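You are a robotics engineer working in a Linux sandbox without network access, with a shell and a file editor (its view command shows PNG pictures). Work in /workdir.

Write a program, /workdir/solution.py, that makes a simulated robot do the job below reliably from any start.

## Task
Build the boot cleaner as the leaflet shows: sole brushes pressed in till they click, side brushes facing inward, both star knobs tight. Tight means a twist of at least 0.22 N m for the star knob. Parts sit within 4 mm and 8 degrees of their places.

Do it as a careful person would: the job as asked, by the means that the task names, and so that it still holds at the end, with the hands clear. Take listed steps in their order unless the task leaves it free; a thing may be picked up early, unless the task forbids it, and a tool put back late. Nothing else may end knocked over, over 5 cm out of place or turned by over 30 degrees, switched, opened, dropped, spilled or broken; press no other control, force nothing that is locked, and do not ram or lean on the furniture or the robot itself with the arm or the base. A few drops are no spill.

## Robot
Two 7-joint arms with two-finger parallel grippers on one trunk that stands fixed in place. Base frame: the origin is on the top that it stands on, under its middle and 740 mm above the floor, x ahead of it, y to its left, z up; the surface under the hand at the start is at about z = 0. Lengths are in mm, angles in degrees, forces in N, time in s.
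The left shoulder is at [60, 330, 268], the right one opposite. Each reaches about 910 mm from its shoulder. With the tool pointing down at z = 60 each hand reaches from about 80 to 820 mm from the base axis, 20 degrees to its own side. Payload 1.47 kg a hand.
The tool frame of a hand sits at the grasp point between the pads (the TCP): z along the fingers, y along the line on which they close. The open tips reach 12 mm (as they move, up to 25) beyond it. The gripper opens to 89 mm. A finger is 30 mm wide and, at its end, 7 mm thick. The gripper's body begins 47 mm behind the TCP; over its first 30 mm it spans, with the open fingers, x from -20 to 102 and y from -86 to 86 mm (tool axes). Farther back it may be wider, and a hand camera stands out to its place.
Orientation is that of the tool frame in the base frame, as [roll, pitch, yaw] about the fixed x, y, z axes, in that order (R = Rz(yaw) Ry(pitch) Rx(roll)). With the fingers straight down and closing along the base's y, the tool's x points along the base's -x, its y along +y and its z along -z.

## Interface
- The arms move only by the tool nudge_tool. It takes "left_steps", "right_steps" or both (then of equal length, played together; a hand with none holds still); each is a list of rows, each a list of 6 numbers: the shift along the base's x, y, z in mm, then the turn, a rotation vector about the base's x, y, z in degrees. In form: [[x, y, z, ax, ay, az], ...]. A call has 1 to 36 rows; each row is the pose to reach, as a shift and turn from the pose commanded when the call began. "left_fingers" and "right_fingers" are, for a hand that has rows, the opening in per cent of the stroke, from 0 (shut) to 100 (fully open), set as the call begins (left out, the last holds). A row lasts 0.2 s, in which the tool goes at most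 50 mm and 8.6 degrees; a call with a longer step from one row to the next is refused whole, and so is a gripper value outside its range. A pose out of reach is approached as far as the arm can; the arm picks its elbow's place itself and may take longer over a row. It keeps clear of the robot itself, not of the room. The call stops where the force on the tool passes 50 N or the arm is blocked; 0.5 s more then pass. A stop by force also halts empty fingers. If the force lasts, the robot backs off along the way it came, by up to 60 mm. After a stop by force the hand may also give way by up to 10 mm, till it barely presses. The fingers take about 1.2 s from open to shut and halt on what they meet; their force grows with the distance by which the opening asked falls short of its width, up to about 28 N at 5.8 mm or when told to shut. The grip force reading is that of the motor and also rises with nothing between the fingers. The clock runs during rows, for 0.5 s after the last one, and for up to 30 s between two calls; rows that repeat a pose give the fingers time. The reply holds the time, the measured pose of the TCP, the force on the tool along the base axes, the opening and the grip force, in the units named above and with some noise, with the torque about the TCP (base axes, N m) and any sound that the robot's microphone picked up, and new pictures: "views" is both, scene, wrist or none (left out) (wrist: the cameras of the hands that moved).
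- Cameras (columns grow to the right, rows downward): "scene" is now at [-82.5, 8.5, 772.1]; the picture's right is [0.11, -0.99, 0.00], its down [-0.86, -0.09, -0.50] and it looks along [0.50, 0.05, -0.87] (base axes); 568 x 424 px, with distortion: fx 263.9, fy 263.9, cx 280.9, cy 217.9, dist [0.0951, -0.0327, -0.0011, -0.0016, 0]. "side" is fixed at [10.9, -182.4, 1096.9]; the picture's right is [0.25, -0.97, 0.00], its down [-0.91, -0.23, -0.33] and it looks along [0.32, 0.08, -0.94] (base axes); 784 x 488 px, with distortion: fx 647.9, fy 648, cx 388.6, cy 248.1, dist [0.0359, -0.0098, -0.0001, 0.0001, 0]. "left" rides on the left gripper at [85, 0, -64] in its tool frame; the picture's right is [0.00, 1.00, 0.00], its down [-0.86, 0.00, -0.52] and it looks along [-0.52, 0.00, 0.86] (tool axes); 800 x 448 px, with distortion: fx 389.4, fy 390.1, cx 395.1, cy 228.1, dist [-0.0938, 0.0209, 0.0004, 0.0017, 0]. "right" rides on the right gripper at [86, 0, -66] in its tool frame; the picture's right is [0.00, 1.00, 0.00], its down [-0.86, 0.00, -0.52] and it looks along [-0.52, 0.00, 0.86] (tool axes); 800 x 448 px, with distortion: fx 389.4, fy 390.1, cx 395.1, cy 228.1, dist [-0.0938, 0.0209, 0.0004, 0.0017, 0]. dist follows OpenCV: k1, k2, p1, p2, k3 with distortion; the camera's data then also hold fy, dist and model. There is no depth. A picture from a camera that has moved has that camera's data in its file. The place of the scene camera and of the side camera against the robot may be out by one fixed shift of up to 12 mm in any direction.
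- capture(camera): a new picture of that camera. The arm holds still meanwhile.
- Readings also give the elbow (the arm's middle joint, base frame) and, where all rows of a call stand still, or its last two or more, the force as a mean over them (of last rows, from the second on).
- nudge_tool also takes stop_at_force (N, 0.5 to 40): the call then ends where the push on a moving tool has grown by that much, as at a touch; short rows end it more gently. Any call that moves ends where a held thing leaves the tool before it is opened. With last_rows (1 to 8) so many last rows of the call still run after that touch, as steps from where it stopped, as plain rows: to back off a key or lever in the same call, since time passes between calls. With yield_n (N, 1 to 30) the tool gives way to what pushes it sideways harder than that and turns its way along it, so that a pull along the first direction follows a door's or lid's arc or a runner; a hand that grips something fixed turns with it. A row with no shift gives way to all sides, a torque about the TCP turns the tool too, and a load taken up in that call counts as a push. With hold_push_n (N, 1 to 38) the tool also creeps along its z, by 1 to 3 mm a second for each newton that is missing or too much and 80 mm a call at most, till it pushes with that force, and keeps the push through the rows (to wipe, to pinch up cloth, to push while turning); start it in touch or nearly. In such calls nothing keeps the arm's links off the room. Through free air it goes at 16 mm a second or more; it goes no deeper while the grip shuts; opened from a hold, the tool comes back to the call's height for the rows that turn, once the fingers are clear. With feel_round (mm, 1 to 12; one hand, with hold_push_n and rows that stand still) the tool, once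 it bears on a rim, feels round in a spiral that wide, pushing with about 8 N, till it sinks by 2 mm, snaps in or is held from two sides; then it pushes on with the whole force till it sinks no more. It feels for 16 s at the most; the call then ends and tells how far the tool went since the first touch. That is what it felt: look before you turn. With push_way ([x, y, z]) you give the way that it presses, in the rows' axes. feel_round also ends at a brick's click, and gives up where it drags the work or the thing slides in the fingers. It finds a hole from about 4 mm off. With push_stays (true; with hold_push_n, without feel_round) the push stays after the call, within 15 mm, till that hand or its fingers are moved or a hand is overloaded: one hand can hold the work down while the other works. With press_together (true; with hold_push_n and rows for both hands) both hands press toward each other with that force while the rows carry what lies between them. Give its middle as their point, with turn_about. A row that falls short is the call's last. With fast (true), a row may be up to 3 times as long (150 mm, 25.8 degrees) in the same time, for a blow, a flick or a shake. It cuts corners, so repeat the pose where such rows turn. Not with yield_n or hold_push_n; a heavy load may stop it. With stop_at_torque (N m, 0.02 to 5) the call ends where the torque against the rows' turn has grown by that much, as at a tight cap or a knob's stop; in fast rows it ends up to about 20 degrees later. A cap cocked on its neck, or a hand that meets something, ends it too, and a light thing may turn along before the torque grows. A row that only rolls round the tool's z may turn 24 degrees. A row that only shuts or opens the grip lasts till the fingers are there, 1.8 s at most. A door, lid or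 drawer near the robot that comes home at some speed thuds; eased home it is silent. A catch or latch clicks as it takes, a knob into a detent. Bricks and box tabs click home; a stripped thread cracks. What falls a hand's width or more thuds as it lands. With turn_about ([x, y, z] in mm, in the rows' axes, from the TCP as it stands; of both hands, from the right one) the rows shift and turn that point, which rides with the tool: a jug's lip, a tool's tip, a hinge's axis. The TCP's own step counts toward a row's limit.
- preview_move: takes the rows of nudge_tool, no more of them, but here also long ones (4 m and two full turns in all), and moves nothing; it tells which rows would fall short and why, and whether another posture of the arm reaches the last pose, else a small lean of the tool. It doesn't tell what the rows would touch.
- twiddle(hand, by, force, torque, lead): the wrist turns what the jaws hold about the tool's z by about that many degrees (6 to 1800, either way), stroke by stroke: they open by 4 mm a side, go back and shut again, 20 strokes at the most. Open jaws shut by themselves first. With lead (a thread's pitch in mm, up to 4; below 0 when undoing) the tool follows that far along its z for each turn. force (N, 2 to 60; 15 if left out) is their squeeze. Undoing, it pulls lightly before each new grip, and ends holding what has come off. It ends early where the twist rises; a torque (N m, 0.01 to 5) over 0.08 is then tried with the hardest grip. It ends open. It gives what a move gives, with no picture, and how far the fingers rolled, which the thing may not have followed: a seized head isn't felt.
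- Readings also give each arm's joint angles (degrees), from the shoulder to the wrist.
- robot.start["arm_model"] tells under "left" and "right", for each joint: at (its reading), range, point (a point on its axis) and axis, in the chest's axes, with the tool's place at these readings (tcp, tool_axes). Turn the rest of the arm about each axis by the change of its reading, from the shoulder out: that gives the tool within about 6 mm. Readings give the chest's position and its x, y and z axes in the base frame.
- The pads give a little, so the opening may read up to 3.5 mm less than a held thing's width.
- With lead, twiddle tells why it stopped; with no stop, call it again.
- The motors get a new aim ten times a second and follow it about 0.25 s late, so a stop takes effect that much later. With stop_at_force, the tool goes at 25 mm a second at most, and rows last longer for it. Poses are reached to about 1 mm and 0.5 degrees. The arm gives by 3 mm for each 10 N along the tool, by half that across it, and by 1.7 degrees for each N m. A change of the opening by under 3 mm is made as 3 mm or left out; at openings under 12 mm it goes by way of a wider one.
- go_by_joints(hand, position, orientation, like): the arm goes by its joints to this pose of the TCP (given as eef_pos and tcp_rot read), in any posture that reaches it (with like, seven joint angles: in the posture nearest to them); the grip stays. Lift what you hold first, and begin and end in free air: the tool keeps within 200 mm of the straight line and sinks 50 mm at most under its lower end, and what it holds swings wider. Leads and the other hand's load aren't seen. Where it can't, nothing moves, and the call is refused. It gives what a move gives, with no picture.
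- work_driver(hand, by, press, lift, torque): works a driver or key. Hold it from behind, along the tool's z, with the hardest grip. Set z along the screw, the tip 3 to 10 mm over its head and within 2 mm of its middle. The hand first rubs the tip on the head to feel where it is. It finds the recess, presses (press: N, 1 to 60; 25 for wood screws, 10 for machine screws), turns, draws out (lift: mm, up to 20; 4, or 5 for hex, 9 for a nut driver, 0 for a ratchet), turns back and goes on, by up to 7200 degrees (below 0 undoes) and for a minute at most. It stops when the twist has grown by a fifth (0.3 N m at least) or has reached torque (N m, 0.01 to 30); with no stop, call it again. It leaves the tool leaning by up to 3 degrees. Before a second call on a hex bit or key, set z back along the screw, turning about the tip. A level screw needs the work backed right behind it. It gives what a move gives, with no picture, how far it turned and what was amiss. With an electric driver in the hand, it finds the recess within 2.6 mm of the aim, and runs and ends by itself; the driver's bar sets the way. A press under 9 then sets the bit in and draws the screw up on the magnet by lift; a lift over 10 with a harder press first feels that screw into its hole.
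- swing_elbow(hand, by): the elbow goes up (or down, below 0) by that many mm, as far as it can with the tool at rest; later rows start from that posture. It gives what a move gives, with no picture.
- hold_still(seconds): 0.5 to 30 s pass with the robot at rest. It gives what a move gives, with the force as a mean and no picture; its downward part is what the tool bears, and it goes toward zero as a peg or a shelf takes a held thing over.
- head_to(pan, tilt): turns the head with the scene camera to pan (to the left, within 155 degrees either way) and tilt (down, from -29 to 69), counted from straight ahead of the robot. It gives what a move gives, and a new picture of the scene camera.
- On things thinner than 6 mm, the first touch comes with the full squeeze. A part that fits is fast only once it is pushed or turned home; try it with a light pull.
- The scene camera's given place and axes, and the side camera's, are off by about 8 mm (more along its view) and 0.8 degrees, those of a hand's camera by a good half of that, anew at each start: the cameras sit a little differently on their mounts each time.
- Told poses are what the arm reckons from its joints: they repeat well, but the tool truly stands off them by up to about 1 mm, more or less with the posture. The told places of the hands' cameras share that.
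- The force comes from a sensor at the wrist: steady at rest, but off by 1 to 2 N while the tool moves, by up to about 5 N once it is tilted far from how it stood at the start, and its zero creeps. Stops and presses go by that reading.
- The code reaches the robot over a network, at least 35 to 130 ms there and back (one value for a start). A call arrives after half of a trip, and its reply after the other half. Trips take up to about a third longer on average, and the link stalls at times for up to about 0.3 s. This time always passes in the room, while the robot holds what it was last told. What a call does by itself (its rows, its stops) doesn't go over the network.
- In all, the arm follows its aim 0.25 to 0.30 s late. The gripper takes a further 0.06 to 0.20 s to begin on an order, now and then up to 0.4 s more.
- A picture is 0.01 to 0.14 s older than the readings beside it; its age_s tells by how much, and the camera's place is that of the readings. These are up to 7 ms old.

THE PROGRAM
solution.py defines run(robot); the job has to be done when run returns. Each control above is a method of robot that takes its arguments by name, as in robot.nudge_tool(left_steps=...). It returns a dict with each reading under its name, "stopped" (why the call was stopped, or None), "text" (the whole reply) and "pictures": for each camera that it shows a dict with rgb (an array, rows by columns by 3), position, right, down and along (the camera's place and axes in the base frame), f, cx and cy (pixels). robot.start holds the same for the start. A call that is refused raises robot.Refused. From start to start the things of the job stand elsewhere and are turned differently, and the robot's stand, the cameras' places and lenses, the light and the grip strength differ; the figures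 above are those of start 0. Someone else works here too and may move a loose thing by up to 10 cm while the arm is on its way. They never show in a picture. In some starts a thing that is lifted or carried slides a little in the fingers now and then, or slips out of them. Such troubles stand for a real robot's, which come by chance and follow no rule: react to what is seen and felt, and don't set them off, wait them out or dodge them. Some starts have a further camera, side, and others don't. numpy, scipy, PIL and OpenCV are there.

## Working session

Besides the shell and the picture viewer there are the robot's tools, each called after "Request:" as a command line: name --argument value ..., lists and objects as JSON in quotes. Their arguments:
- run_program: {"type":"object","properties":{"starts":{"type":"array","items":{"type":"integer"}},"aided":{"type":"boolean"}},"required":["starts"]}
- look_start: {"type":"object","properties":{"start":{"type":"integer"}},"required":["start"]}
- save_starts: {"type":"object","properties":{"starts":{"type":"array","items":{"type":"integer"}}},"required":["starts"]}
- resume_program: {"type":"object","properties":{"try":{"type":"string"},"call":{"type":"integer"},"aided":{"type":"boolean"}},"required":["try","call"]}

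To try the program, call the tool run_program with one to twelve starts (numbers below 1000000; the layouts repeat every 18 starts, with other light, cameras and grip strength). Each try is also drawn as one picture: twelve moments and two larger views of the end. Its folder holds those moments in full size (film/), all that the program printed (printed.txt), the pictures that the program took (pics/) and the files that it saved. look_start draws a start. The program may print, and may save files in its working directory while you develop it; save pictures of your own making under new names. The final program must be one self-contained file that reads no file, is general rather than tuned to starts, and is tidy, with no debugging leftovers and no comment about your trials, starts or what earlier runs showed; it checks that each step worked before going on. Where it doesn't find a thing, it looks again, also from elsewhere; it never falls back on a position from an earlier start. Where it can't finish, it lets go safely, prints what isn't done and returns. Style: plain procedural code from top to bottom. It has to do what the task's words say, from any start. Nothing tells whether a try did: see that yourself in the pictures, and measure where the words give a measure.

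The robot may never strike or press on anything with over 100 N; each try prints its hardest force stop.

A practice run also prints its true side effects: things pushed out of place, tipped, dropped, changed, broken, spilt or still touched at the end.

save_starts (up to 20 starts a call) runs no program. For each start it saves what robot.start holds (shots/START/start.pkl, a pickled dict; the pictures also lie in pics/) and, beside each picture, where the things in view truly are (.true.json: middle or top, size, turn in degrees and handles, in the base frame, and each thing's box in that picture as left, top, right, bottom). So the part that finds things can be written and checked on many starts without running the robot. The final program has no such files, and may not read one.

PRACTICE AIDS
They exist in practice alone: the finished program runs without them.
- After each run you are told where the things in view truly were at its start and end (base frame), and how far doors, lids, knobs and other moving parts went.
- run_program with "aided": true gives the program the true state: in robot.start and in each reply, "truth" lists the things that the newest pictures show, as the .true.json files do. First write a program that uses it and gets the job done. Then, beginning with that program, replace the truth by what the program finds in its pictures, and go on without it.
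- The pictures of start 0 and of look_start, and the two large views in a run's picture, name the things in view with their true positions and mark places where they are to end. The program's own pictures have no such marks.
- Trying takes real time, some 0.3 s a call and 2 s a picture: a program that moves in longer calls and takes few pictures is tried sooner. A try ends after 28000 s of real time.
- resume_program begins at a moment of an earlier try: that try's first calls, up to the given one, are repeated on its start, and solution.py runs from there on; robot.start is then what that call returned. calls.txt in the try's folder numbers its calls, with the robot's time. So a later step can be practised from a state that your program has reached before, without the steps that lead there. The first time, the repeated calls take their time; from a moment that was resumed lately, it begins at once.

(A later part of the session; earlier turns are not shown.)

```bash
cd /workdir; cat src/a_head.py src/b_arm.py src/b_shapes.py src/c_view.py
```

```text
"""Builds the boot cleaner in the leaflet's order, with both hands and their cameras.

Poses are 4 x 4 matrices; lengths are in mm and angles in degrees. A part's own frame lies in the
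middle of its underside, with x along its length and z up. The foot's frame lies on the table
between its two rods, with x pointing away from the slots of the mud bar.
"""
import itertools
from contextlib import suppress
from operator import itemgetter
from types import SimpleNamespace

import cv2
import numpy as np
from scipy.ndimage import gaussian_filter
from scipy.spatial.transform import Rotation

HANDS = {"left": 1, "right": -1}  # the side of the trunk that each arm stands on
FULL_OPENING = 88.8
FLIP = np.diag([1.0, -1.0, -1.0, 1.0])  # from an upright frame to a tool that points down
first, second = itemgetter(0), itemgetter(1)


class Trouble(Exception):
    """A step didn't work."""


class Lost(Trouble):
    """A part isn't where it should be, and has to be looked for. Holds the part and what happened."""


# ---------------------------------------------------------------- poses

def pose(x=0.0, y=0.0, z=0.0, yaw=0.0, pitch=0.0, roll=0.0):
    out = np.eye(4)
    out[:3, :3] = Rotation.from_euler("xyz", [roll, pitch, yaw], degrees=True).as_matrix()
    out[:3, 3] = x, y, z
    return out


def shift_and_turn(six):
    """The pose that a shift and a rotation vector stand for."""
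    out = np.eye(4)
    out[:3, :3] = cv2.Rodrigues(np.radians(np.asarray(six[3:], float)))[0]
    out[:3, 3] = six[:3]
    return out


def difference(start, end):
    """The shift and the rotation vector, in the base's axes, that lead from one pose to another."""
    turn = Rotation.from_matrix(end[:3, :3] @ start[:3, :3].T).as_rotvec(degrees=True)
    return np.concatenate([end[:3, 3] - start[:3, 3], turn])


def apart(one, other):
    """The distance and the angle between two poses."""
    return np.linalg.norm(difference(one, other).reshape(2, 3), axis=1)


def inv(frame):
    return np.linalg.inv(frame)


def carry(frame, points):
    return np.asarray(points, float) @ frame[:3, :3].T + frame[:3, 3]


def yaw_of(frame):
    return np.degrees(np.arctan2(frame[1, 0], frame[0, 0]))


def tilt_of(frame):
    return np.degrees(np.arccos(np.clip(frame[2, 2], -1, 1)))


def level(frame):
    return pose(*frame[:3, 3], yaw_of(frame))


def wrap(angle):
    return (angle + 180.0) % 360.0 - 180.0


def raised(frame, by):
    return pose(z=by) @ frame


def at_height(frame, z):
    return raised(frame, z - frame[2, 3])


def tip_length(opening):
    """How far the finger tips reach beyond the TCP; the fingers swing on links of 55 mm."""
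    return np.sqrt(55.0 ** 2 - (opening / 2 - 8.9) ** 2) - 30.0


def tips_gain(width, narrower):
    return tip_length(narrower) - tip_length(width)


def other_hand(hand):
    return next(name for name in HANDS if name != hand)


# ---------------------------------------------------------------- the arms

def tool_pose(w, hand):
    roll, pitch, yaw = w.reply[hand + "_tcp_rot"]
    return pose(*w.reply[hand + "_eef_pos"], yaw, pitch, roll)


def joints(w, hand):
    return np.array(w.reply[hand + "_joint angles"], float)


def opening(w, hand):
    return w.reply[hand + "_opening"]


def shoulder(w, hand):
    return np.array(w.robot.start["arm_model"][hand]["point"][0][:2])


def bearing_of(w, hand, frame):
    """The direction and the distance from a shoulder to a frame, seen from above."""
    out = frame[:2, 3] - shoulder(w, hand)
    return np.degrees(np.arctan2(out[1], out[0])), np.linalg.norm(out)


def forward(w, hand, angles):
    """The tool's pose at these joint angles, and its shift and turn for a degree of each joint."""
    arm = w.robot.start["arm_model"][hand]
    frame, points, axes = np.eye(4), [], []
    frame[:3, 3] = w.robot.start["chest position"]
    for point, axis, turn in zip(arm["point"], arm["axis"], np.subtract(angles, arm["at"])):
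        points.append(carry(frame, point))
        axes.append(frame[:3, :3] @ axis)
        step = shift_and_turn([0, 0, 0, *np.multiply(axis, turn)])
        step[:3, 3] = point - step[:3, :3] @ point
        frame = frame @ step
    tool = np.eye(4)
    tool[:3, :3], tool[:3, 3] = np.transpose(arm["tool_axes"]), arm["tcp"]
    tool = frame @ tool
    return tool, np.hstack([np.radians(np.cross(axes, tool[:3, 3] - points)), axes]).T


def posture(w, hand, goal, swivel=0.0):
    """Joint angles with the elbow up that bring the tool to the goal, or None.

    The swivel is the forearm's roll. Rolled over, the wrist stands beyond the hand, which lets
    the hand come close to its own shoulder.
    """
    arm = w.robot.start["arm_model"][hand]
    bearing, reach = bearing_of(w, hand, goal)
    sense, reach = np.sign(arm["axis"][0][2]), reach + (140 if swivel else 0)
    angles = np.array([sense * bearing, reach / 5 - 90, 0, 190 - reach / 6, swivel, -50 if swivel else 60,
                       wrap(sense * (bearing - yaw_of(goal)) - swivel)])
    weights = np.array([1, 1, 1, 3, 3, 3, 0.004, 0.1 if swivel else 0.002])
    for _ in range(25):
        tool, slopes = forward(w, hand, angles)
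        miss = weights * np.append(difference(tool, goal), [-angles[2], swivel - angles[4]])
        step = np.linalg.lstsq(weights[:, None] * np.vstack([slopes, np.eye(7)[[2, 4]]]), miss, rcond=None)[0]
        angles += step / max(1, abs(step).max() / 20)
        if abs(step).max() < 0.05:
            break
    angles[6] = wrap(angles[6])
    low, high = np.transpose(arm["range"])
    return angles if np.linalg.norm(miss[:6]) < 1 and np.all((angles > low + 4) & (angles < high - 4)) else None


def take_reply(w, hand, reply, aim=None):
    """Keeps a reply, and the pose that the hand is now commanded to. Tells whether it got to the aim."""
    w.reply = reply
    measured = tool_pose(w, hand)
    reached = aim is not None and not reply["stopped"] and np.all(apart(aim, measured) < [5, 2])
    w.aim[hand] = aim if reached else measured
    w.clicked |= "snap" in reply["text"] or "click" in reply["text"]
    if w.held and hand == w.hand:
        w.held.frame = measured @ w.held.grip
        if "left the tool" in (reply["stopped"] or "") or opening(w, hand) < w.held.width - 3:
            raise Lost(w.held, "slipped in the fingers")
    return reached


def poses_along(start, goals, step):
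    """Poses on straight ways from goal to goal, at most `step` mm and 8 degrees apart."""
    poses = []
    for goal in goals:
        count = max(1, int(np.ceil(max(apart(start, goal) / [step, 8]))))
        for way in np.linspace(0, difference(start, goal), count + 1)[1:]:
            poses.append(shift_and_turn([0, 0, 0, *way[3:]]) @ start)
            poses[-1][:3, 3] = start[:3, 3] + way[:3]
        start = goal
    return poses


def rows_of(start, poses):
    """The rows that lead through the poses; their turns go on smoothly past half a turn."""
    rows = [np.zeros(6)]
    for row in (difference(start, frame) for frame in poses):
        if np.linalg.norm(row[3:] - rows[-1][3:]) > 180:
            row[3:] *= 1 - 360 / np.linalg.norm(row[3:])
        rows.append(row)
    return [row.tolist() for row in rows[1:]]


def move(w, hand, *goals, step=40.0, width=None, **options):
    """Goes straight from goal to goal, by at most `step` mm a row. Tells whether it got there."""
    if width is not None:
        options[hand + "_fingers"] = float(np.clip(100 * width / FULL_OPENING, 0, 100))
    poses = poses_along(w.aim[hand], goals, step)
    for start in range(0, len(poses), 36):
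        batch = poses[start:start + 36]
        reply = w.robot.nudge_tool(**{hand + "_steps": rows_of(w.aim[hand], batch)}, **options)
        if not take_reply(w, hand, reply, batch[-1]):
            return False
    return True


def in_reach(w, hand, *goals):
    """Whether the arm can go straight from goal to goal without meeting the robot or a joint's end."""
    rows = rows_of(w.aim[hand], poses_along(w.aim[hand], goals, 30))
    rows = rows[::-(len(rows) // 36 + 1)][::-1]
    return "fall short" not in w.robot.preview_move(**{hand + "_steps": rows})["text"]


def swing(w, hand, goal, angles):
    """Goes by the joints to the goal in the posture given, in stages if the wrist rolls over."""
    stages = np.linspace(joints(w, hand), angles, 4 if abs(joints(w, hand)[4] - angles[4]) > 90 else 2)
    for aim, like in zip([forward(w, hand, stage)[0] for stage in stages[1:-1]] + [goal], stages[1:]):
        turn = Rotation.from_matrix(aim[:3, :3]).as_euler("xyz", degrees=True)
        try:
            reply = w.robot.go_by_joints(hand=hand, position=aim[:3, 3].tolist(), orientation=turn.tolist(),
                                         like=like.tolist())
        except w.robot.Refused:
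            return False
        take_reply(w, hand, reply, aim)
    return True

# ---------------------------------------------------------------- shapes

def box(x0, x1, y0, y1, z0, z1, stuff=None):
    """A block. One of bristles, or of no stuff named, hides things but has no crisp edges to fit."""
    return SimpleNamespace(low=np.array([x0, min(y0, y1), z0], float), high=np.array([x1, max(y0, y1), z1], float),
                           round=False, stuff=stuff, crisp=stuff not in (None, "black", "tawny"))


def peg(x, y, radius, z0, z1, stuff=None, lobes=0.0):
    """An upright cylinder, with six lobes if they are given a height. A flat one is the rim of a hole."""
    solid = box(x - radius, x + radius, y - radius, y + radius, z0, z1, stuff)
    solid.round, solid.lobes = True, lobes
    return solid


STUFFS = (None, "table", "green", "metal", "wood", "black", "tawny", "red")  # black and tawny are bristles
ROD, ROD_TOP, PLATE_TOP, KNOB_DOWN = 108.0, 109.0, 12.0, 100.0
PLATE = box(-97.5, 84.6, -134.6, 134.6, 0, 9.8, "green")  # its top edges are rounded, so they show lower
FOOT = [PLATE] + [box(x, x + 5.5, -74.5, 74.5, 12.3, 18.7, "green") for x in (71.2, -76.7)]
for s in (-1, 1):
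    FOOT += [box(-59.5, 59.5, y0 * s, y1 * s, 12.3, 18.7, "green")
             for y0, y1 in ((22.2, 33.7), (78.2, 91.6), (124.3, 130.6))]
    FOOT += [box(x0, x1, y0 * s, 97.6 * s, 12.3, 39.8, "green")
             for x0, x1, y0 in ((-97, -91.5, 78.3), (-83.4, -77.8, 78.3), (-91.5, -83.4, 91.2))]
    FOOT += [peg(0, ROD * s, 3.8, 12.3, ROD_TOP, "metal")]
SHAPES = {
    "foot": FOOT,
    "sole brush": [box(-70, 70, -20.7, 20.7, 1.5, 17, "wood"), box(-66, 66, -18.5, 18.5, 17, 38, "black")],
    "mud bar": [box(-90, 90, -3, 3, 0, 45, "metal")],
    "side brush": [box(-70, 70, -15, 15, 0, 85, "wood"), box(-66, 66, 15, 41, 33, 70, "tawny"),
                   *(peg(0, 0, 5, z, z, "wood") for z in (0, 85))],
    "rain cover": [box(-70, 70, -19, 19, 13, 15, "metal"), box(-70, 70, 16, 19, 0, 13, "metal"),
                   box(-70, 70, -19, -16, 0, 13, "metal"), *(peg(0, 0, 4.7, z, z, "metal") for z in (13, 15))],
    "star knob": [peg(0, 0, 16.2, 12.5, 23.5, "red", lobes=1.6), peg(0, 0, 9, 0, 12.5, "red")],
    "rest": [box(-60, 60, -20, 20, 0, 18, "wood")],
    "leaflet": [box(-97 + z * 0.36, 97, -210, 210, z, z + 33) for z in range(0, 240, 33)],
    "head's post": [peg(0, 0, 56, 0, 70), peg(0, 0, 44, 70, 420)],
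    "arm's base": [peg(0, 0, 66, 0, 12), peg(0, 0, 50, 0, 160), peg(0, 0, 68, 160, 330)],
}
HAND = [box(-20, 20, -52, 52, -80, -47), box(-57, 40, -52, 52, -150, -78), box(20, 112, -46, 46, -110, -58),
        peg(0, 0, 48, -300, -150)]


def thing(kind, frame, exact=True, place=None):
    """A thing on the table. Its frame is exact where it stands upright on the table or has a place on the foot.

    One that is held also has its grip, which is its frame in the tool's.
    """
    return SimpleNamespace(kind=kind, frame=frame, solids=SHAPES[kind], exact=exact, place=place,
                           grip=None, width=None, side=0, marks=None)


def finger_solids(width):
    """The two fingers at this opening, in the tool's frame."""
    tip = tip_length(width)
    steps = ((8, tip - 12, tip), (16, tip - 50, tip - 11), (25, tip - 62, tip - 50), (48, -60, tip - 62))
    return [box(-15, 15, s * width / 2, s * (width / 2 + thick), z0, z1)
            for s in (-1, 1) for thick, z0, z1 in steps]


def corners(solid):
    if not solid.round:
        return np.array(list(itertools.product(*zip(solid.low, solid.high))))
    ring = [(np.cos(angle), np.sin(angle), z) for angle in np.radians(range(0, 360, 30)) for z in (-1, 1)]
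    return (solid.low + solid.high) / 2 + (solid.high - solid.low) / 2 * ring


def filling(solids, spacing=14):
    """Points that fill the solids."""
    points = []
    for solid in solids:
        grid = np.array(list(itertools.product(*(np.linspace(low, high, int((high - low) / spacing) + 2)
                                                 for low, high in zip(solid.low, solid.high)))))
        points.append(grid[distances(grid, solid) < 2])
    return np.vstack(points)


def distances(points, solid):
    """How far each point lies outside a solid."""
    half = (solid.high - solid.low) / 2
    off = abs(points - solid.low - half)
    if solid.round:
        off[:, 0], off[:, 1] = np.hypot(off[:, 0], off[:, 1]), 0
    return np.linalg.norm(np.maximum(off - half, 0), axis=1) + np.minimum((off - half).max(axis=1), 0)


def room(points, things):
    """The least distance from the points to the things, counted up to 40 mm."""
    least = 40.0
    for other in things:
        local = carry(inv(other.frame), points)
        local = local[np.all(abs(local[:, :2]) < (260 if other.kind in ("foot", "leaflet") else 135), axis=1)]
        least = min([least] + [distances(local, solid).min() for solid in other.solids if len(local)])
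    return least


def lowest_of(kind, frame):
    return min(carry(frame, corners(solid))[:, 2].min() for solid in SHAPES[kind])


def body_of(other):
    """Points that fill a thing where it is."""
    return carry(other.frame, filling(other.solids))


def middle_of(other):
    return body_of(other).mean(axis=0)


def skyline(things):
    """A map, in cells of 5 mm, of how high the things stand within 20 mm of each place."""
    points = np.vstack([body_of(other) for other in things])
    tops = np.zeros((500, 500), np.float32)
    np.maximum.at(tops, cells(points), points[:, 2])
    return cv2.dilate(tops, cv2.getStructuringElement(cv2.MORPH_ELLIPSE, (9, 9)))


def cells(points):
    return tuple(np.clip(np.round(points[:, :2].T / 5).astype(int) + 250, 0, 499))


def clear_of(tops, tool, points):
    """The tool's pose at the height where its points pass 15 mm over the skyline."""
    placed = carry(tool, points)
    return raised(tool, (tops[cells(placed)] - placed[:, 2]).max() + 15)


def meet(starts, rays, solid):
    """After how many lengths each ray enters a solid, inf if it doesn't; and through which axis's face."""
    margin = 0.05 + solid.round * 0.15 * (solid.high - solid.low) * [1, 1, 0]
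    one, other = (solid.low + margin - starts) / (rays + 1e-9), (solid.high - margin - starts) / (rays + 1e-9)
    faces, leave = np.minimum(one, other), np.maximum(one, other).min(axis=1)
    enter = np.maximum(faces.max(axis=1), 0)
    return np.where((leave > enter) & (solid.high[2] > solid.low[2]), enter, np.inf), faces.argmax(axis=1)


def hidden(points, eye, solids):
    """Which points have a solid between them and the eye."""
    return np.any([meet(points, eye - points, solid)[0] < 1 for solid in solids], axis=0)


def edges_of(solid, eye):
    """The edges of a solid as pairs of ends; for a round one, those that make its outline from the eye."""
    if not solid.round:
        ends = corners(solid)
        return [(ends[i], ends[i | bit]) for i in range(8) for bit in (1, 2, 4) if not i & bit]
    middle, radius = (solid.low + solid.high)[:2] / 2, (solid.high[0] - solid.low[0]) / 2
    half = 30 if solid.lobes else 12
    angles = np.arctan2(*(eye[:2] - middle)[::-1]) + np.linspace(-0.5, 1.5, 2 * half + 1) * np.pi
    rim = middle + ((radius + solid.lobes * np.cos(6 * angles)) * [np.cos(angles), np.sin(angles)]).T
    ends = sorted((solid.high[2], solid.low[2]), key=lambda z: abs(z - eye[2]))
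    near, far = (np.insert(rim, 2, z, axis=1) for z in ends)
    edges = list(zip(near[:-1], near[1:]))
    if solid.high[2] > solid.low[2]:
        edges += list(zip(far[:half], far[1:])) + [(far[0], near[0]), (far[half], near[half])]
    return edges


def edge_points(solids, eye):
    """Points along the crisp edges, about six pixels apart, and the edges' directions there."""
    points, ways = [], []
    for start, end in (edge for solid in solids if solid.crisp for edge in edges_of(solid, eye)):
        sight = start + end - 2 * eye
        count = int(np.linalg.norm(np.cross(end - start, sight)) / (sight @ sight) * 130) + 1
        points.append(start + np.outer((np.arange(count) + 1) / (count + 1), end - start))
        ways.append(np.tile((end - start) / np.linalg.norm(end - start), (count, 1)))
    return np.vstack(points), np.vstack(ways)


# ---------------------------------------------------------------- pictures

def make_view(w, hand, picture):
    """A hand camera's picture, with the pose that the robot tells for the camera."""
    told = np.eye(4)
    left, _, right = np.linalg.svd(np.transpose([picture["right"], picture["down"], picture["along"]]))
    told[:3, :3], told[:3, 3] = left @ right, picture["position"]
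    colour = cv2.GaussianBlur(picture["rgb"].astype(np.float32), (0, 0), 0.8) / 255
    view = SimpleNamespace(hand=hand, picture=picture, told=told, colour=colour, tool=tool_pose(w, hand),
                           opening=opening(w, hand), classes=None)
    blank_robot(w, view)
    return view


def eye_of(w, view):
    return view.told @ w.mount[view.hand]


def project(view, eye, points):
    """The pixels of points in the base frame, seen from the camera pose `eye`."""
    picture = view.picture
    seen = (points - eye[:3, 3]) @ eye[:3, :3]
    depth = np.maximum(seen[..., 2], 1.0)
    x, y = seen[..., 0] / depth, seen[..., 1] / depth
    k1, k2, p1, p2, k3 = picture["dist"]
    r2 = np.minimum(x * x + y * y, 2.5)
    bulge = 1 + r2 * (k1 + r2 * (k2 + r2 * k3))
    return np.stack([picture["f"] * (x * bulge + 2 * p1 * x * y + p2 * (r2 + 2 * x * x)) + picture["cx"],
                     picture["fy"] * (y * bulge + 2 * p2 * x * y + p1 * (r2 + 2 * y * y)) + picture["cy"]], -1)


def sample(image, pixels, way=cv2.INTER_LINEAR):
    return cv2.remap(image, pixels.astype(np.float32), None, way)


def blank_out(w, view, frame, solids, margin):
    """Marks the pixels that these solids cover as telling nothing."""
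    eye, covered = eye_of(w, view), np.zeros(view.free.shape, np.uint8)
    for solid in solids:
        ends = carry(frame, corners(solid))
        points = np.vstack([np.linspace(one, other, 7) for one, other in itertools.combinations(ends, 2)])
        points = points[(points - eye[:3, 3]) @ eye[:3, 2] > 15]
        if len(points):
            cv2.fillConvexPoly(covered, cv2.convexHull(project(view, eye, points).astype(np.int32)), 1)
    view.free[cv2.dilate(covered, np.ones((margin, margin), np.uint8)) > 0] = 0


def blank_robot(w, view):
    view.free = np.ones(view.colour.shape[:2], np.float32)
    blank_out(w, view, view.tool, finger_solids(view.opening), 9 if view.hand in w.calibrated else 37)
    for member in w.trunk:
        blank_out(w, view, member.frame, member.solids, 3)


def ramp(value, start, end):
    return np.clip((value - start) / (end - start), 0, 1)


def classes_of(w, view):
    """How well each pixel fits each class, by its colour against the table's.

    Black and tawny are bristles. In strong light both wood and metal come out white.
    """
    if view.classes is None:
        grid = np.moveaxis(np.mgrid[80:700:6, -600:600:6, 0:1][..., 0], 0, -1)
        pixels = project(view, eye_of(w, view), grid)
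        logs = np.log(view.colour + 0.04)
        table = sample(logs, pixels)[sample(view.free, pixels) > 0.99]
        tint = table @ [-0.5, 1, -0.5]
        table = np.median(table[tint < np.percentile(tint, 25) + 0.04], axis=0)
        r, g, b = np.moveaxis(logs - table, -1, 0)
        light, warmth, tint = view.shades = (r + g + b) / 3, r - b, g - (r + b) / 2
        white = ramp(light, 0.15, 0.3) * ramp(logs[..., 0] - logs[..., 2], 0.16, 0.08)
        red = ramp(tint, -0.12, -0.25)
        wood = ramp(warmth + 0.6 * light, 0.12, 0.3) * ramp(warmth, -0.2, -0.1) * (1 - red) * (1 - white)
        green = ramp(tint, 0.03, 0.08) * ramp(g - r, 0.05, 0.15) * (1 - wood)
        dark = ramp(light, -0.35, -1.2) * (1 - green)
        metal = np.maximum(white, ramp(warmth, -0.05, -0.14) * (1 - green) * (1 - dark) * (1 - wood))
        tuft = np.ones((2 * int(2600 / max(view.told[2, 3], 150)) + 1,) * 2, np.uint8)
        rough = cv2.morphologyEx(light, cv2.MORPH_CLOSE, tuft) - cv2.morphologyEx(light, cv2.MORPH_OPEN, tuft)
        black = cv2.morphologyEx(dark * ramp(warmth, 0.7, 0.45) * (1 - red), cv2.MORPH_CLOSE, tuft)
        tawny = cv2.morphologyEx(ramp(warmth, 0.3, 0.6) * (1 - red), cv2.MORPH_CLOSE, tuft) * ramp(rough, 0.15, 0.45)
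        view.classes = dict(green=green, red=red, wood=np.maximum(wood, white), metal=metal, dark=dark, black=black,
                            tawny=tawny)
    return view.classes
```

```bash
cd /workdir; cat src/d_find.py src/d_stray.py
```

```text
# ---------------------------------------------------------------- finding things

# What each thing looks like from above. A cue is a class of colour at a height: it fills the first
# rectangles (x0, x1, y0, y1) and is missing from the second ones.
CUES = {
    "foot": [("green", 10, [(-95, 82, -132, 132)],
              [(-116, -102, -135, 135), (89, 103, -135, 135), (-98, 85, 139, 153), (-98, 85, -153, -139)])],
    "leaflet": [("metal", 5, [(-95, -50, -205, 205)], [(-130, -100, -210, 210)]),
                ("metal", 25, [(-95, -65, 150, 205)], [(-95, -65, 214, 250)]),
                ("metal", 25, [(-95, -65, -205, -150)], [(-95, -65, -250, -214)])],
    "sole brush": [("black", 28, [(-62, 62, -14, 14)], [(-70, 70, 25, 33), (-70, 70, -33, -25)]),
                   ("black", 28, [(-64, -46, -14, 14)], [(-86, -74, -16, 16)]),
                   ("black", 28, [(46, 64, -14, 14)], [(74, 86, -16, 16)])],
    "mud bar": [("metal", 45, [(-88, 88, -2, 2)], [(-88, 88, 6, 12), (-88, 88, -12, -6)]),
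                ("metal", 45, [(-88, -70, -2, 2), (70, 88, -2, 2)], [(-108, -94, -2, 2), (94, 108, -2, 2)])],
    "rest": [("wood", 12, [(-56, 56, 7, 17), (-56, 56, -17, -7)], [(-56, 56, 26, 34), (-56, 56, -34, -26)]),
             ("metal", 51, [(-88, 88, -2, 2)], [(-88, 88, 6, 12), (-88, 88, -12, -6)]),
             ("metal", 51, [(-88, -70, -2, 2), (70, 88, -2, 2)], [(-108, -94, -2, 2), (94, 108, -2, 2)])],
    "side brush": [("wood", 85, [(-68, 68, -13, 13)], [(-70, 70, -40, -20), (-90, -74, -15, 15), (74, 90, -15, 15)]),
                   ("wood", 85, [(-14, -7, -10, 10), (7, 14, -10, 10), (-7, 7, 7, 12), (-7, 7, -12, -7)], [(-2, 2, -2, 2)]),
                   ("tawny", 62, [(-60, 60, 22, 38)], [(-60, 60, 50, 58), (-60, 60, -34, -18)])],
    "rain cover": [("metal", 15, [(-68, 68, -17, 17)], [(-70, 70, 23, 31), (-70, 70, -31, -23)]),
                   ("metal", 15, [(-68, -54, -17, 17), (54, 68, -17, 17)], [(-84, -74, -19, 19), (74, 84, -19, 19)]),
                   ("dark", 15, [(-2, 2, -2, 2)], [(-14, -7, -10, 10), (7, 14, -10, 10)])],
    "star knob": [("red", 20, [(-11, 11, -11, 11)],
                   [(-28, -21, -20, 20), (21, 28, -20, 20), (-20, 20, 21, 28), (-20, 20, -28, -21)])],
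}
TABLE = (20, 720, -660, 660)


def top_view(w, views, name, height, xs, ys):
    """A class of colour on a level plane, as the mean over the pictures; undecided where none shows it."""
    grid = np.stack(np.meshgrid(xs, ys, [height], indexing="ij"), -1)[:, :, 0]
    total = weights = np.zeros(grid.shape[:2])
    for view in views:
        eye = eye_of(w, view)
        pixels = project(view, eye, grid)
        weight = sample(view.free, pixels) * (eye[2, 3] / np.linalg.norm(grid - eye[:3, 3], axis=2)) ** 8
        total, weights = total + weight * sample(classes_of(w, view)[name], pixels), weights + weight
    return ((total + 0.0008) / (weights + 0.002)).astype(np.float32)


def stencil(inside, outside, yaw, cell):
    """The kernel that takes the mean over some rectangles less the mean over others."""
    half = int(max(np.hypot(max(-x0, x1), max(-y0, y1)) for x0, x1, y0, y1 in inside + outside) / cell) + 2
    grid = np.moveaxis(np.mgrid[-half:half + 1, -half:half + 1], 0, -1) * cell @ pose(yaw=yaw)[:2, :2]
    x, y = grid[..., 0], grid[..., 1]
    inner, outer = (sum(ramp(np.min([x - x0, x1 - x, y - y0, y1 - y], axis=0), -cell / 2, cell / 2)
                        for x0, x1, y0, y1 in rectangles) for rectangles in (inside, outside))
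    return (inner / inner.sum() - outer / outer.sum()).astype(np.float32)


def find(w, views, kind, count=1, area=TABLE, floor=0):
    """The likeliest places of an upright thing of a kind within an area, as (likeness, frame)."""
    cell = 5.0 if kind in ("foot", "leaflet") else 2.0
    rim, cues = 50 * cell, CUES[kind]
    xs, ys = np.arange(area[0] - rim, area[1] + rim, cell), np.arange(area[2] - rim, area[3] + rim, cell)
    maps = [top_view(w, views, name, floor + height, xs, ys) for name, height, _, _ in cues]
    best, best_yaw = np.zeros((2, len(xs), len(ys)))
    span = {"star knob": 1, "side brush": 360, "leaflet": 360}.get(kind, 180)
    for yaw in np.arange(0, span, 2 if kind in ("mud bar", "rest") else 4):
        fits = [cv2.filter2D(image, -1, stencil(inside, outside, yaw, cell))
                for image, (_, _, inside, outside) in zip(maps, cues)]
        likeness = (np.mean(fits, axis=0) + np.min(fits, axis=0)) / 2
        best_yaw[likeness > best] = yaw
        best = np.maximum(best, likeness)
    x, y = np.meshgrid(xs, ys, indexing="ij")
    best[(x < area[0]) | (x > area[1]) | (y < area[2]) | (y > area[3])] = 0
    found = []
    for _ in range(count):
        at = np.unravel_index(best.argmax(), best.shape)
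        frame = pose(x[at], y[at], floor, best_yaw[at])
        found.append((best[at], frame))
        along, across = np.moveaxis((np.stack([x - x[at], y - y[at]], -1)) @ frame[:2, :2], -1, 0)
        best[(abs(along) < (32 if kind == "star knob" else 120)) & (abs(across) < 36)] = 0
    return found


def find_edges(image, pixels, normals, reach):
    """How far along its normal the nearest strong edge lies from each pixel, and how strong it is."""
    steps = np.arange(-reach - 1, reach + 1.1, 0.5)
    lines = pixels[:, None] + steps[:, None] * normals[:, None]
    beside = normals[:, None, ::-1] * [1.5, -1.5]
    profile = sum(sample(image, lines + k * beside, cv2.INTER_CUBIC) for k in (-1, 0, 1)) / 3
    slope = np.linalg.norm(np.atleast_3d(profile[:, 2:] - profile[:, :-2]), axis=2)
    before, here, after = slope[:, :-2], slope[:, 1:-1], slope[:, 2:]
    peaks = here * (here >= before) * (here >= after)
    at = np.arange(len(pixels)), np.argmax(peaks * np.exp(-0.5 * (steps[2:-2] / reach) ** 2), axis=1)
    shift = 0.25 * (before - after)[at] / ((before - 2 * here + after)[at] - 1e-9)
    level = np.atleast_3d(profile[:, 2:-2]).mean(axis=2)[at]
    return steps[2:-2][at[1]] + np.clip(shift, -0.25, 0.25), peaks[at] / (abs(level) + 0.04)


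def match_edges(view, eye, frame, solids, others, reach, image):
    """Pairs the visible edge points of solids with edges in a picture, and tells how clear each edge is."""
    local_eye = carry(inv(frame), eye[:3, 3])
    points, ways = edge_points(solids, local_eye)
    placed = carry(frame, points)
    pixels = project(view, eye, placed)
    shown = ~hidden(points, local_eye, solids) & (sample(view.free, pixels[None])[0] > 0.99)
    shown &= np.all((pixels > 3) & (pixels < np.subtract(view.free.shape[::-1], 4)), axis=1)
    for other in others:
        back = inv(other.frame)
        shown &= ~hidden(carry(back, placed), carry(back, eye[:3, 3]), other.solids)
    points, pixels = points[shown], pixels[shown]
    normals = (project(view, eye, carry(frame, points + 0.1 * ways[shown])) - pixels)[:, ::-1] * [1, -1]
    normals /= np.linalg.norm(normals, axis=1, keepdims=True) + 1e-9
    offsets, strength = find_edges(image, pixels, normals, reach) if shown.any() else np.zeros((2, 0))
    return SimpleNamespace(points=points, pixels=pixels + offsets[:, None] * normals, normals=normals,
                           offsets=offsets, clarity=np.sqrt(ramp(strength, 0.02, 0.2)))


def fit(w, views, frame, solids, slack, reaches=(6, 4, 3, 2), others=(), name=None, calibrate=False):
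    """Lays the edges of solids on the edges in pictures.

    The slack tells how far the frame may shift (along, across, up) and turn. With a name, only the
    outline of that class of colour counts. With calibrate, the seat of the camera on its hand is
    fitted too. Gives the frame, and the share of the visible edge points that lie on a clear edge.
    """
    hand, share, axes = views[0].hand, 0.0, level(frame)
    slack = np.concatenate([slack, np.multiply([8, 8, 12, 1, 1, 1], calibrate)])
    mounts, guess = dict(w.mount), np.zeros(np.count_nonzero(slack))

    def unpack(values):
        change = np.zeros(12)
        change[slack > 0] = values * slack[slack > 0]
        eyes = [view.told @ mounts[view.hand] @ shift_and_turn(change[6:]) for view in views]
        return axes @ shift_and_turn(change[:6]) @ inv(axes) @ frame, eyes

    def misses(values):
        placed, eyes = unpack(values)
        return np.concatenate([np.sum((project(view, eye, carry(placed, match.points)) - match.pixels) * match.normals, 1)
                               for view, eye, match in zip(views, eyes, matches)])

    for reach in reaches:
        placed, eyes = unpack(guess)
        matches = [match_edges(view, eye, placed, solids, others, reach,
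                               classes_of(w, view)[name] if name else view.colour) for view, eye in zip(views, eyes)]
        miss, clarity = misses(guess), np.concatenate([match.clarity for match in matches])
        for _ in range(4):
            slopes = np.transpose([(misses(guess + step) - miss) / 1e-3 for step in np.eye(len(guess)) * 1e-3])
            weighted = slopes.T * clarity / (1 + (miss / max(0.6, reach / 3)) ** 2)
            guess = guess - np.linalg.solve(weighted @ slopes + np.eye(len(guess)), weighted @ miss + guess)
            miss = misses(guess)
        share = np.sum(clarity[abs(miss) < 1.2]) / max(len(miss), 30)
    placed, eyes = unpack(guess)
    if calibrate:
        w.mount[hand] = inv(views[0].told) @ eyes[0]
    return placed, share




# ---------------------------------------------------------------- finding a part that has strayed

# A stray part may lie any way up, on anything. It shows where the pictures differ from what the
# known things would look like, in colours that are learned from the first look round.
STRIDE = 3  # only every third pixel is used
BINS = (40, 48, 48)  # of light, warmth and tint


def render(w, view):
    """What face of a known thing each pixel shows (twice its stuff, plus one if it faces up), and its depth."""
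    picture, eye, free = view.picture, eye_of(w, view), view.free[::STRIDE, ::STRIDE]
    lens = np.array([[picture["f"], 0, picture["cx"]], [0, picture["fy"], picture["cy"]], [0, 0, 1]])
    pixels = np.argwhere(free >= 0)[:, ::-1] * float(STRIDE)
    rays = np.insert(cv2.undistortPoints(pixels, lens, np.array(picture["dist"]))[:, 0], 2, 1, axis=1) @ eye[:3, :3].T
    depth = eye[2, 3] / np.maximum(-rays[:, 2], 1e-3)
    ground = eye[:2, 3] + depth[:, None] * rays[:, :2]
    faces = 3 * np.all((ground > TABLE[::2]) & (ground < TABLE[1::2]), axis=1)
    for other in obstacles(w):
        start, local = carry(inv(other.frame), eye[:3, 3]), rays @ other.frame[:3, :3]
        ends = np.vstack([corners(solid) for solid in other.solids])
        near = np.flatnonzero(meet(start, local, box(*np.ravel([ends.min(0), ends.max(0)], "F")))[0] < depth)
        for solid in other.solids:
            enter, axis = meet(start, local[near], solid)
            hit = enter < depth[near]
            depth[near[hit]] = enter[hit]
            faces[near[hit]] = 2 * STUFFS.index(solid.stuff) + (abs(other.frame[2, axis[hit]]) > 0.7)
    return faces.reshape(free.shape) * (free > 0), depth.reshape(free.shape).astype(np.float32)


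def colour_bins(w, view):
    classes_of(w, view)
    shades = np.transpose(view.shades, (1, 2, 0))[::STRIDE, ::STRIDE]
    steps = ((shades - [-2.8, -0.8, -0.9]) / [0.1, 0.06, 0.025]).astype(int)
    return np.ravel_multi_index(steps.transpose(2, 0, 1), BINS, mode="clip")


def frequencies(bins):
    counts = np.bincount(bins, minlength=np.prod(BINS)).reshape(BINS) / max(len(bins), 1)
    return (0.8 * gaussian_filter(counts, 1) + 0.2 * gaussian_filter(counts, 3)).ravel().astype(np.float32)


def learn_colours(w, views):
    """Notes how often each colour shows on the sides and on the tops of each stuff."""
    faces, bins = np.array([render(w, view)[0] for view in views]), np.array([colour_bins(w, view) for view in views])
    w.colours = np.array([frequencies(bins[faces == face]) for face in range(2 * len(STUFFS))])


def clues_in(w, view):
    """The log odds, for each stuff, slope and pixel, that the pixel shows this stuff and not what is known there."""
    (faces, depth), bins, free = render(w, view), colour_bins(w, view), view.free[::STRIDE, ::STRIDE] > 0
    fits = w.colours[:, bins]
    known = np.max([fit * cv2.dilate(np.uint8(faces == face), None) for face, fit in enumerate(fits)], axis=0)
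    known = 0.9 * known + 0.1 * frequencies(bins[free])[bins] + 0.05 * fits[4:].max(axis=0)
    slopes = np.stack([fits[::2] * (1 - up) + fits[1::2] * up for up in (0.1, 0.5, 0.9)], axis=1)
    odds = np.clip(np.log((slopes + 1e-5) / (known + 1e-5)), -3, 3 * (faces > 1)) * free
    odds[..., [0, -1], :] = odds[..., [0, -1]] = 0
    return SimpleNamespace(view=view, eye=eye_of(w, view).astype(np.float32), odds=odds.astype(np.float32), depth=depth)


def skin_of(kind):
    """Points spread over a part's outside, with their normals and stuffs, and the areas that show from each way."""
    solids, patches = SHAPES[kind], []
    for solid, axis, sign in itertools.product(solids, range(3), (-1, 1)):
        size = solid.high - solid.low
        area, order = np.delete(size, axis).prod(), np.argsort(np.where(np.arange(3) == axis, np.inf, size))
        count = int(area / (20 if solid.round else 110)) + 2
        for number in range(count) if size[2] else ():
            unit, normal = np.zeros(3), np.eye(3)[axis] * sign
            unit[order] = (number * 0.618 + 0.3) % 1 * 2 - 1, (2 * number + 1) / count - 1, sign
            if solid.round:
                unit[:2] *= abs(unit[:2]).max() / np.linalg.norm(unit[:2])
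                normal = normal if axis == 2 else unit * [1, 1, 0]
            patches.append((solid.low + (unit + 1) * size / 2, normal, STUFFS.index(solid.stuff), area / count))
    points, normals, stuffs, areas = map(np.array, zip(*patches))
    ways = Rotation.random(300, 0).apply([0, 0, 1])
    areas = areas * [~hidden(points + 0.3 * normals, 1e3 * way, solids) for way in ways]
    middle, outside = points.mean(axis=0), areas.any(axis=0)
    return SimpleNamespace(kind=kind, middle=middle, points=np.float32(points - middle)[outside], ways=ways,
                           normals=normals[outside], stuffs=stuffs[outside],
                           areas=4 * areas[:, outside] / areas.max(axis=0).sum())


def support(clues, skin, frames):
    """How well the clues bear out a part with its middle at each frame: the odds over the area that it covers."""
    turns, middles = np.float32(frames[:, :3, :3]), np.float32(frames[:, :3, 3])
    points = skin.points @ turns.transpose(0, 2, 1) + middles[:, None]
    slopes, total = np.digitize(turns[:, 2] @ skin.normals.T, (0.4, 0.8)), 0
    for clue in clues:
        toward = np.einsum("ni,nij->nj", clue.eye[:3, 3] - middles, turns)
        toward /= np.linalg.norm(toward, axis=1, keepdims=True)
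        areas = skin.areas[np.argmax(toward @ skin.ways.T, axis=1)] * np.maximum(toward @ skin.normals.T, 0)
        pixels = np.clip(project(clue.view, clue.eye, points) / STRIDE + 0.5, 0, np.array(clue.depth.shape[::-1]) - 1)
        columns, rows = pixels.astype(int).transpose(2, 0, 1)
        in_front = (points - clue.eye[:3, 3]) @ clue.eye[:3, 2] < clue.depth[rows, columns] + 4
        total += np.sum(areas * in_front * clue.odds[skin.stuffs, slopes, rows, columns], axis=1)
    return total / len(clues) - 1.5 * np.maximum(-points[..., 2] - 1, 0).mean(axis=1)


def frames_of(shifts, angles):
    frames = np.tile(np.eye(4), (len(shifts), 1, 1))
    frames[:, :3, :3], frames[:, :3, 3] = Rotation.from_euler("xyz", angles, degrees=True).as_matrix(), shifts
    return frames


def climb(clues, skin, frames, step, tries, dice):
    """Each frame, or the best supported of some tries at random near it; the best first."""
    wobble = dice.normal(size=(len(frames), tries, 6)) * np.linspace(0, step, tries)[:, None]
    wobble = wobble.reshape(-1, 6) * ((1, 1, 1, 4, 4, 4) if skin.kind == "star knob" else (1, 1, 1, 3, 1, 1))
    tried = np.repeat(frames, tries, axis=0) @ frames_of(wobble[:, :3], wobble[:, 3:])
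    scores = support(clues, skin, tried)
    best = scores.reshape(-1, tries).argmax(axis=1) + np.arange(len(frames)) * tries
    return tried[best[np.argsort(-scores[best])]]


def likely_frames(clues, skin, area):
    """The frames that the clues bear out best for a part in an area, one for each way up and round."""
    dice, heat = np.random.default_rng(0), 0
    grid = np.mgrid[area[0]:area[1]:8, area[2]:area[3]:8, 4:140:8].reshape(3, -1, 17).transpose(1, 2, 0)
    for clue in clues:
        pixels = project(clue.view, clue.eye, grid) / STRIDE
        odds = cv2.GaussianBlur(clue.odds[np.unique(skin.stuffs)].max(axis=(0, 1)), (0, 0), 2)
        heat += sample(odds, pixels) * ((grid - clue.eye[:3, 3]) @ clue.eye[:3, 2] < sample(clue.depth, pixels))
    hot = grid.reshape(-1, 3)[np.argsort(-heat.ravel())[:500]]
    spans = 180, 90 if skin.kind == "star knob" else 30, 180
    frames = climb(clues, skin, frames_of(dice.choice(hot, 5000), dice.uniform(-1, 1, (5000, 3)) * spans), 0, 1, dice)
    for count, step in ((200, 10), (130, 10), (80, 8), (50, 8), (30, 6), (20, 5), (10, 4), (5, 3)):
        frames = climb(clues, skin, frames[:count], step, 2000 // count, dice)
    frames = np.array([frames[0] @ pose(yaw=yaw, roll=roll) for yaw in (0, 180) for roll in (0, 90, 180, 270)])
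    for step in (6, 5, 4, 3, 2, 2, 1):
        frames = climb(clues, skin, frames, step, 150, dice)
    return frames @ pose(*-skin.middle)
```

```bash
cd /workdir; cat src/e_plan.py
```

```text
# ---------------------------------------------------------------- planning

# The parts in the leaflet's order. width: between the pads; tips: height of the finger tips over the
# part's underside; offset: of the grip along the part; release: the opening to let go with; entry and
# bottom: heights of the underside where the part first meets its seat and where it comes to rest;
# leeway: how far above the bottom it still counts as in.
PARTS = {
    "sole brush": SimpleNamespace(width=42, tips=8.5, offset=32, release=48, entry=20, bottom=13.3, leeway=1.5,
                                  seats=[pose(0, y) for y in (0, -56, 56)]),
    "mud bar": SimpleNamespace(width=6, tips=22, offset=25, release=14, entry=40, bottom=PLATE_TOP, leeway=2.5,
                               seats=[pose(-87.5, 0, 0, 90)]),
    "side brush": SimpleNamespace(width=30, tips=72, offset=0, release=50, entry=ROD_TOP, bottom=PLATE_TOP, leeway=3,
                                  seats=[pose(0, -ROD), pose(0, ROD, 0, 180)]),
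    "rain cover": SimpleNamespace(width=38, tips=2.5, offset=0, release=56, entry=97, bottom=85, leeway=3,
                                  seats=[pose(0, -ROD), pose(0, ROD)]),
    "star knob": SimpleNamespace(width=35.5, tips=7, offset=0, release=52, entry=ROD_TOP, bottom=107, leeway=3,
                                 seats=[pose(0, -ROD), pose(0, ROD)]),
}
HOVER = 110.0  # how far back from its grip the hand looks at a part
BACK = pose(z=-HOVER)


def seated(w, kind=None):
    """The parts that are built in, at their places in the base frame."""
    return [thing(its_kind, w.foot.frame @ place) for its_kind, place in w.built if kind in (None, its_kind)]


def free_seats(w, kind):
    taken = [place for its_kind, place in w.built if its_kind == kind]
    return [seat for seat in PARTS[kind].seats if all(apart(seat, at_height(place, 0))[0] > 20 for place in taken)]


def surroundings(w, but=None):
    """All that stands about on the table, apart from the foot and what is built onto it."""
    return [other for other in w.loose if other is not but and other is not w.held] + list(w.fixed.values())


def obstacles(w, but=None):
    return surroundings(w, but) + ([w.foot] + seated(w) if w.foot else [])


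def hand_points(width, held=None):
    """Points that fill the hand and the part that it holds, in the tool's frame."""
    points = filling(HAND + finger_solids(width))
    return points if held is None else np.vstack([points, carry(held.grip, filling(held.solids))])


def space_for(w, tool, points, others):
    """The room that the hand's points have among the others and the robot's trunk; none below the table."""
    placed = carry(tool, points)
    return room(placed, others + w.trunk) if placed[:, 2].min() > 0.5 else -40.0


def strain(w, hand, tool):
    """How far a pose is from where the arm works best."""
    bearing, distance = bearing_of(w, hand, tool)
    return abs(distance - 380) / 20 + abs(wrap(yaw_of(tool) - bearing)) / 30 + tilt_of(tool @ FLIP) / 5


def waypoint(w, hand, tool, height):
    """The pose above this one, and clear of the arm's own shoulder, from which the arm can swing."""
    out = tool[:2, 3] - shoulder(w, hand)
    out *= max(200 / np.linalg.norm(out) - 1, 0)
    return pose(*out, max(height - tool[2, 3], 0)) @ tool


def reaches(w, hand, tools, swivel):
    """Whether the arm gets to all these poses, and up and away from the last, with this roll of the forearm."""
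    if min(bearing_of(w, other_hand(hand), tool)[1] for tool in tools) < 220:
        return False
    postures = (posture(w, hand, tool, swivel) for tool in tools + [waypoint(w, hand, tools[-1], 260)])
    return all(angles is not None and abs(angles[6]) < 165 for angles in postures)


def turns_of(kind):
    """The turns about its upright axis after which a part is as before."""
    return {"star knob": range(0, 360, 60), "side brush": (0,)}.get(kind, (0, 180))


def free_places(w, kind, every=False):
    """The frames, in the foot's, that a part of the kind can still take. The middle sole brush leads."""
    seats = free_seats(w, kind)[:None if w.built or every else 1]
    return [seat @ pose(z=PARTS[kind].bottom, yaw=turn) for seat in seats for turn in turns_of(kind)]


def seats_for(w, hand, part, grip, swivel):
    """The free places on the foot that suit this hand and grip, the best first."""
    choice, points = [], hand_points(PARTS[part.kind].release)
    for place in free_places(w, part.kind):
        tool = w.foot.frame @ place @ inv(grip)
        space = space_for(w, tool, points, surroundings(w, part))
        if space > 5 and reaches(w, hand, [tool], swivel):
            choice.append((strain(w, hand, tool) - min(space, 25), place))
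    return [place for _, place in sorted(choice, key=first)]


def open_spots(w):
    """Places on that stretch of the table where the things were laid out, with the free room round each."""
    points = np.vstack([body_of(other) for other in obstacles(w)])[:, :2]
    return [(pose(x, y), np.linalg.norm(points - (x, y), axis=1).min())
            for x, y in itertools.product(range(170, 600, 20), np.arange(*w.stretch, 20))]


def spots_for(w):
    """Frames in which to put the held part down, the best first: upright if the hand allows, and handy to take anew."""
    part, hand = w.held, w.hand
    others, outline = obstacles(w), filling([box(-75, 75, -45, 45, 0, 10)])
    points, grasp = hand_points(part.width + 16), inv(part.grip)
    across = (pose(roll=-part.side) @ grasp)[:2, 1]
    square = pose(yaw=-np.degrees(np.arctan2(across[0], -across[1]))) @ pose(roll=-part.side)
    for pitch in (0, 12, -12, 54, -54, 90, -90, 102, -102) if part.kind == "star knob" else (0,):
        stance = pose(pitch=pitch) @ square
        stance = raised(stance, -min(carry(stance, filling(part.solids))[:, 2].min(), 0))
        if carry(stance @ grasp, points)[:, 2].min() < -2:
            continue
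        choice = []
        for (spot, free), turn in itertools.product(open_spots(w), range(-180, 180, 30)):
            bearing, distance = bearing_of(w, hand, spot)
            frame = spot @ pose(yaw=bearing + turn)
            if 270 < distance < 560 and free > 45:
                way, turning = apart(frame @ stance @ grasp, w.aim[hand])
                choice.append((way / 15 + turning / 20 - room(carry(frame, outline), others), frame @ stance))
        for _, frame in sorted(choice, key=first)[:150]:
            tool, anew = frame @ grasp, thing(part.kind, level(frame))
            if space_for(w, raised(tool, 3), points, others) > 8 and reaches(w, hand, [tool], w.swivel):
                if tilt_of(frame) > 20 or choose_grasp(w, [anew], (0,), 50):
                    yield frame


def grasp_on(kind, side=0, turn=0, offset=None, lean=0, rise=0):
    """A way to hold a part: the tool's pose in the part's frame, and the width between the pads.

    The side tells from where the hand comes, as a turn about the part's length from its top. The
    turn tells at which end the camera is, and the lean tips the hand about the line of its pads.
    """
    data = PARTS[kind]
    tips, middle, width = data.tips, 0.0, data.width
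    if side:
        ends = [carry(pose(roll=-side), corners(solid)) for solid in SHAPES[kind]]
        heights = np.vstack(ends)[:, 2]
        tips = max(heights.max() - 20, heights.min() + 1)
        across = np.vstack([solid for solid in ends if solid[:, 2].max() > tips])[:, 1]
        middle, width = (across.min() + across.max()) / 2, np.ptp(across)
    tips += rise + 12 * abs(np.sin(np.radians(lean)))
    frame = pose(roll=side) @ pose(0, middle, tips, turn) @ pose(data.offset if offset is None else offset)
    return SimpleNamespace(tool=frame @ FLIP @ pose(pitch=lean) @ pose(z=-tip_length(width)), width=width, side=side)


def grasps_of(part):
    """The ways to take a part as it lies, as (awkwardness, grasp). Only those with none serve to build with."""
    kind, tilt = part.kind, tilt_of(part.frame)
    if kind == "star knob" and tilt > 25:
        uphill = np.degrees(np.arctan2(part.frame[2, 1], part.frame[2, 0]))
        turns = range(0, 360, 180 if tilt < 160 else 30)
        for turn, lean, depth in itertools.product(turns, range(-180, 180, 10), (9, 3)):
            tool = pose(z=18, yaw=uphill + turn) @ FLIP @ pose(pitch=lean) @ pose(z=depth - tip_length(35.5))
            if tilt_of(part.frame @ tool @ FLIP) < 62:
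                yield 110 + abs(lean) - depth, SimpleNamespace(tool=tool, width=35.5, side=0)
        return
    own = PARTS[kind].offset
    turns, offsets = (range(0, 360, 30), {0}) if kind == "star knob" else ((0, 180), {own, -50, -25, 0, 25, 50})
    for side in (0, 90, -90, 180):
        if tilt_of(part.frame @ pose(roll=side)) < (40 if side else 60):
            for turn, offset, lean, rise in itertools.product(turns, sorted(offsets), (0, -14, 14, -26, 26), (0, 4)):
                awkward = 100 + abs(side) + abs(lean) / 2 + abs(offset - 25 * bool(side)) / 3 + 3 * rise
                plain = part.exact and (offset, lean, rise) == (own, 0, 0)
                yield 0 if plain else awkward, grasp_on(kind, side, turn, offset, lean, rise)


def has_failed(w, hand, swivel, tool):
    return any(way == (hand, swivel) and np.all(apart(tool, old) < [10, 6]) for way, old in w.failed)


def choose_grasp(w, parts, swivels=(0, -168, 168), limit=np.inf):
    """The best way to take one of these parts that hasn't failed yet and costs less than the limit, or None."""
    best = None
    ways = [(awkward, part, grasp) for part in parts for awkward, grasp in grasps_of(part) if awkward < limit]
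    for (awkward, part, grasp), extra in itertools.product(sorted(ways, key=first), (24, 12, 6)):
        least, width = awkward + (24 - extra) / 2, min(grasp.width + extra, FULL_OPENING)
        if least >= limit or width < grasp.width + 2:
            continue
        tool, points, others = part.frame @ grasp.tool, hand_points(width), obstacles(w, part)
        space = min(space_for(w, tool @ pose(z=-back), points, others) for back in (0, HOVER / 2, HOVER))
        for hand, swivel in itertools.product(HANDS, swivels) if space > -4 else ():
            cost = least + 2 * max(22 - space, 0) + 60 * (space < 2) + strain(w, hand, tool) + 5 * (hand != w.hand)
            cost += {0: 0, -168: 25, 168: 35}[swivel]
            if cost < limit and not has_failed(w, hand, swivel, tool) and reaches(w, hand, [tool, tool @ BACK], swivel):
                direct = not awkward and bool(seats_for(w, hand, part, inv(grasp.tool), swivel))
                cost += 0 if direct or awkward else 100
                if cost < limit:
                    limit = cost
                    best = SimpleNamespace(part=part, hand=hand, swivel=swivel, grasp=grasp, width=width, direct=direct,
                                           cramped=space < 2 or extra < 12)
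    return best


def drags_for(w, part):
    """Ways to draw a part toward open table, the best first: a hand, its shut fingers' pose on the part, a shift."""
    others, body, points = obstacles(w, part), body_of(part), hand_points(0)
    top = np.append(middle_of(part)[:2], body[:, 2].max() + 3)

    def badness(shift):
        reach = min(abs(bearing_of(w, hand, pose(*top + shift))[1] - 380) for hand in HANDS)
        return reach / 10 - sum(min(room(body + shift * share, others + w.trunk), 30) for share in (0.3, 0.6, 1))

    for shift in sorted((70 * pose(yaw=turn)[:3, 0] for turn in range(0, 360, 20)), key=badness)[:5]:
        choice, offsets = [], (0,) if part.kind == "star knob" else (0, -35, 35)
        for offset, turn, lean in itertools.product(offsets, range(0, 360, 30), (0, -20, 20)):
            tips = top + offset * part.frame[:3, 0] * [1, 1, 0]
            tool = pose(*tips, turn) @ FLIP @ pose(pitch=lean) @ pose(z=-tip_length(0))
            way = [raised(tool, HOVER), tool, pose(*shift) @ tool]
            space = min(space_for(w, station, points, others) for station in way)
            choice += [(strain(w, hand, tool) + abs(offset) / 2 - min(space, 20), hand, way)
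                       for hand in HANDS if space > 2]
        usable = ((hand, way[1], shift) for _, hand, way in sorted(choice, key=first) if reaches(w, hand, way, 0))
        yield from itertools.islice(usable, 2)


def meetings_for(w, grasp):
    """Frames in which to hold a part out, so that both hands slant down toward it from their own sides."""
    part, giver, taker = w.held, w.hand, other_hand(w.hand)
    tools = {giver: inv(part.grip), taker: grasp.tool}
    up, left = -tools["left"][:3, 2] - tools["right"][:3, 2], tools["right"][:3, 2] - tools["left"][:3, 2]
    stance = np.eye(4)
    stance[:3, :3] = Rotation.align_vectors([[0, 0, 1], [0, 1, 0]], [up, left])[0].as_matrix()
    points = np.vstack([carry(tool, hand_points(70)) for tool in tools.values()] + [filling(part.solids)])
    tops, choice = skyline(obstacles(w)), []
    for x, y, turn in itertools.product(range(300, 500, 40), range(-120, 121, 40), (-40, -20, 0, 20, 40)):
        frame = raised(clear_of(tops, pose(x, y, 0, turn) @ stance, points), 10)
        choice.append((frame[2, 3] + abs(y) / 5 + abs(turn) / 2, frame))
    for _, frame in sorted(choice, key=first):
        if all(reaches(w, hand, [frame @ tool, frame @ tool @ BACK], 0) for hand, tool in tools.items()):
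            if not has_failed(w, taker, 0, frame @ grasp.tool):
                yield frame
```

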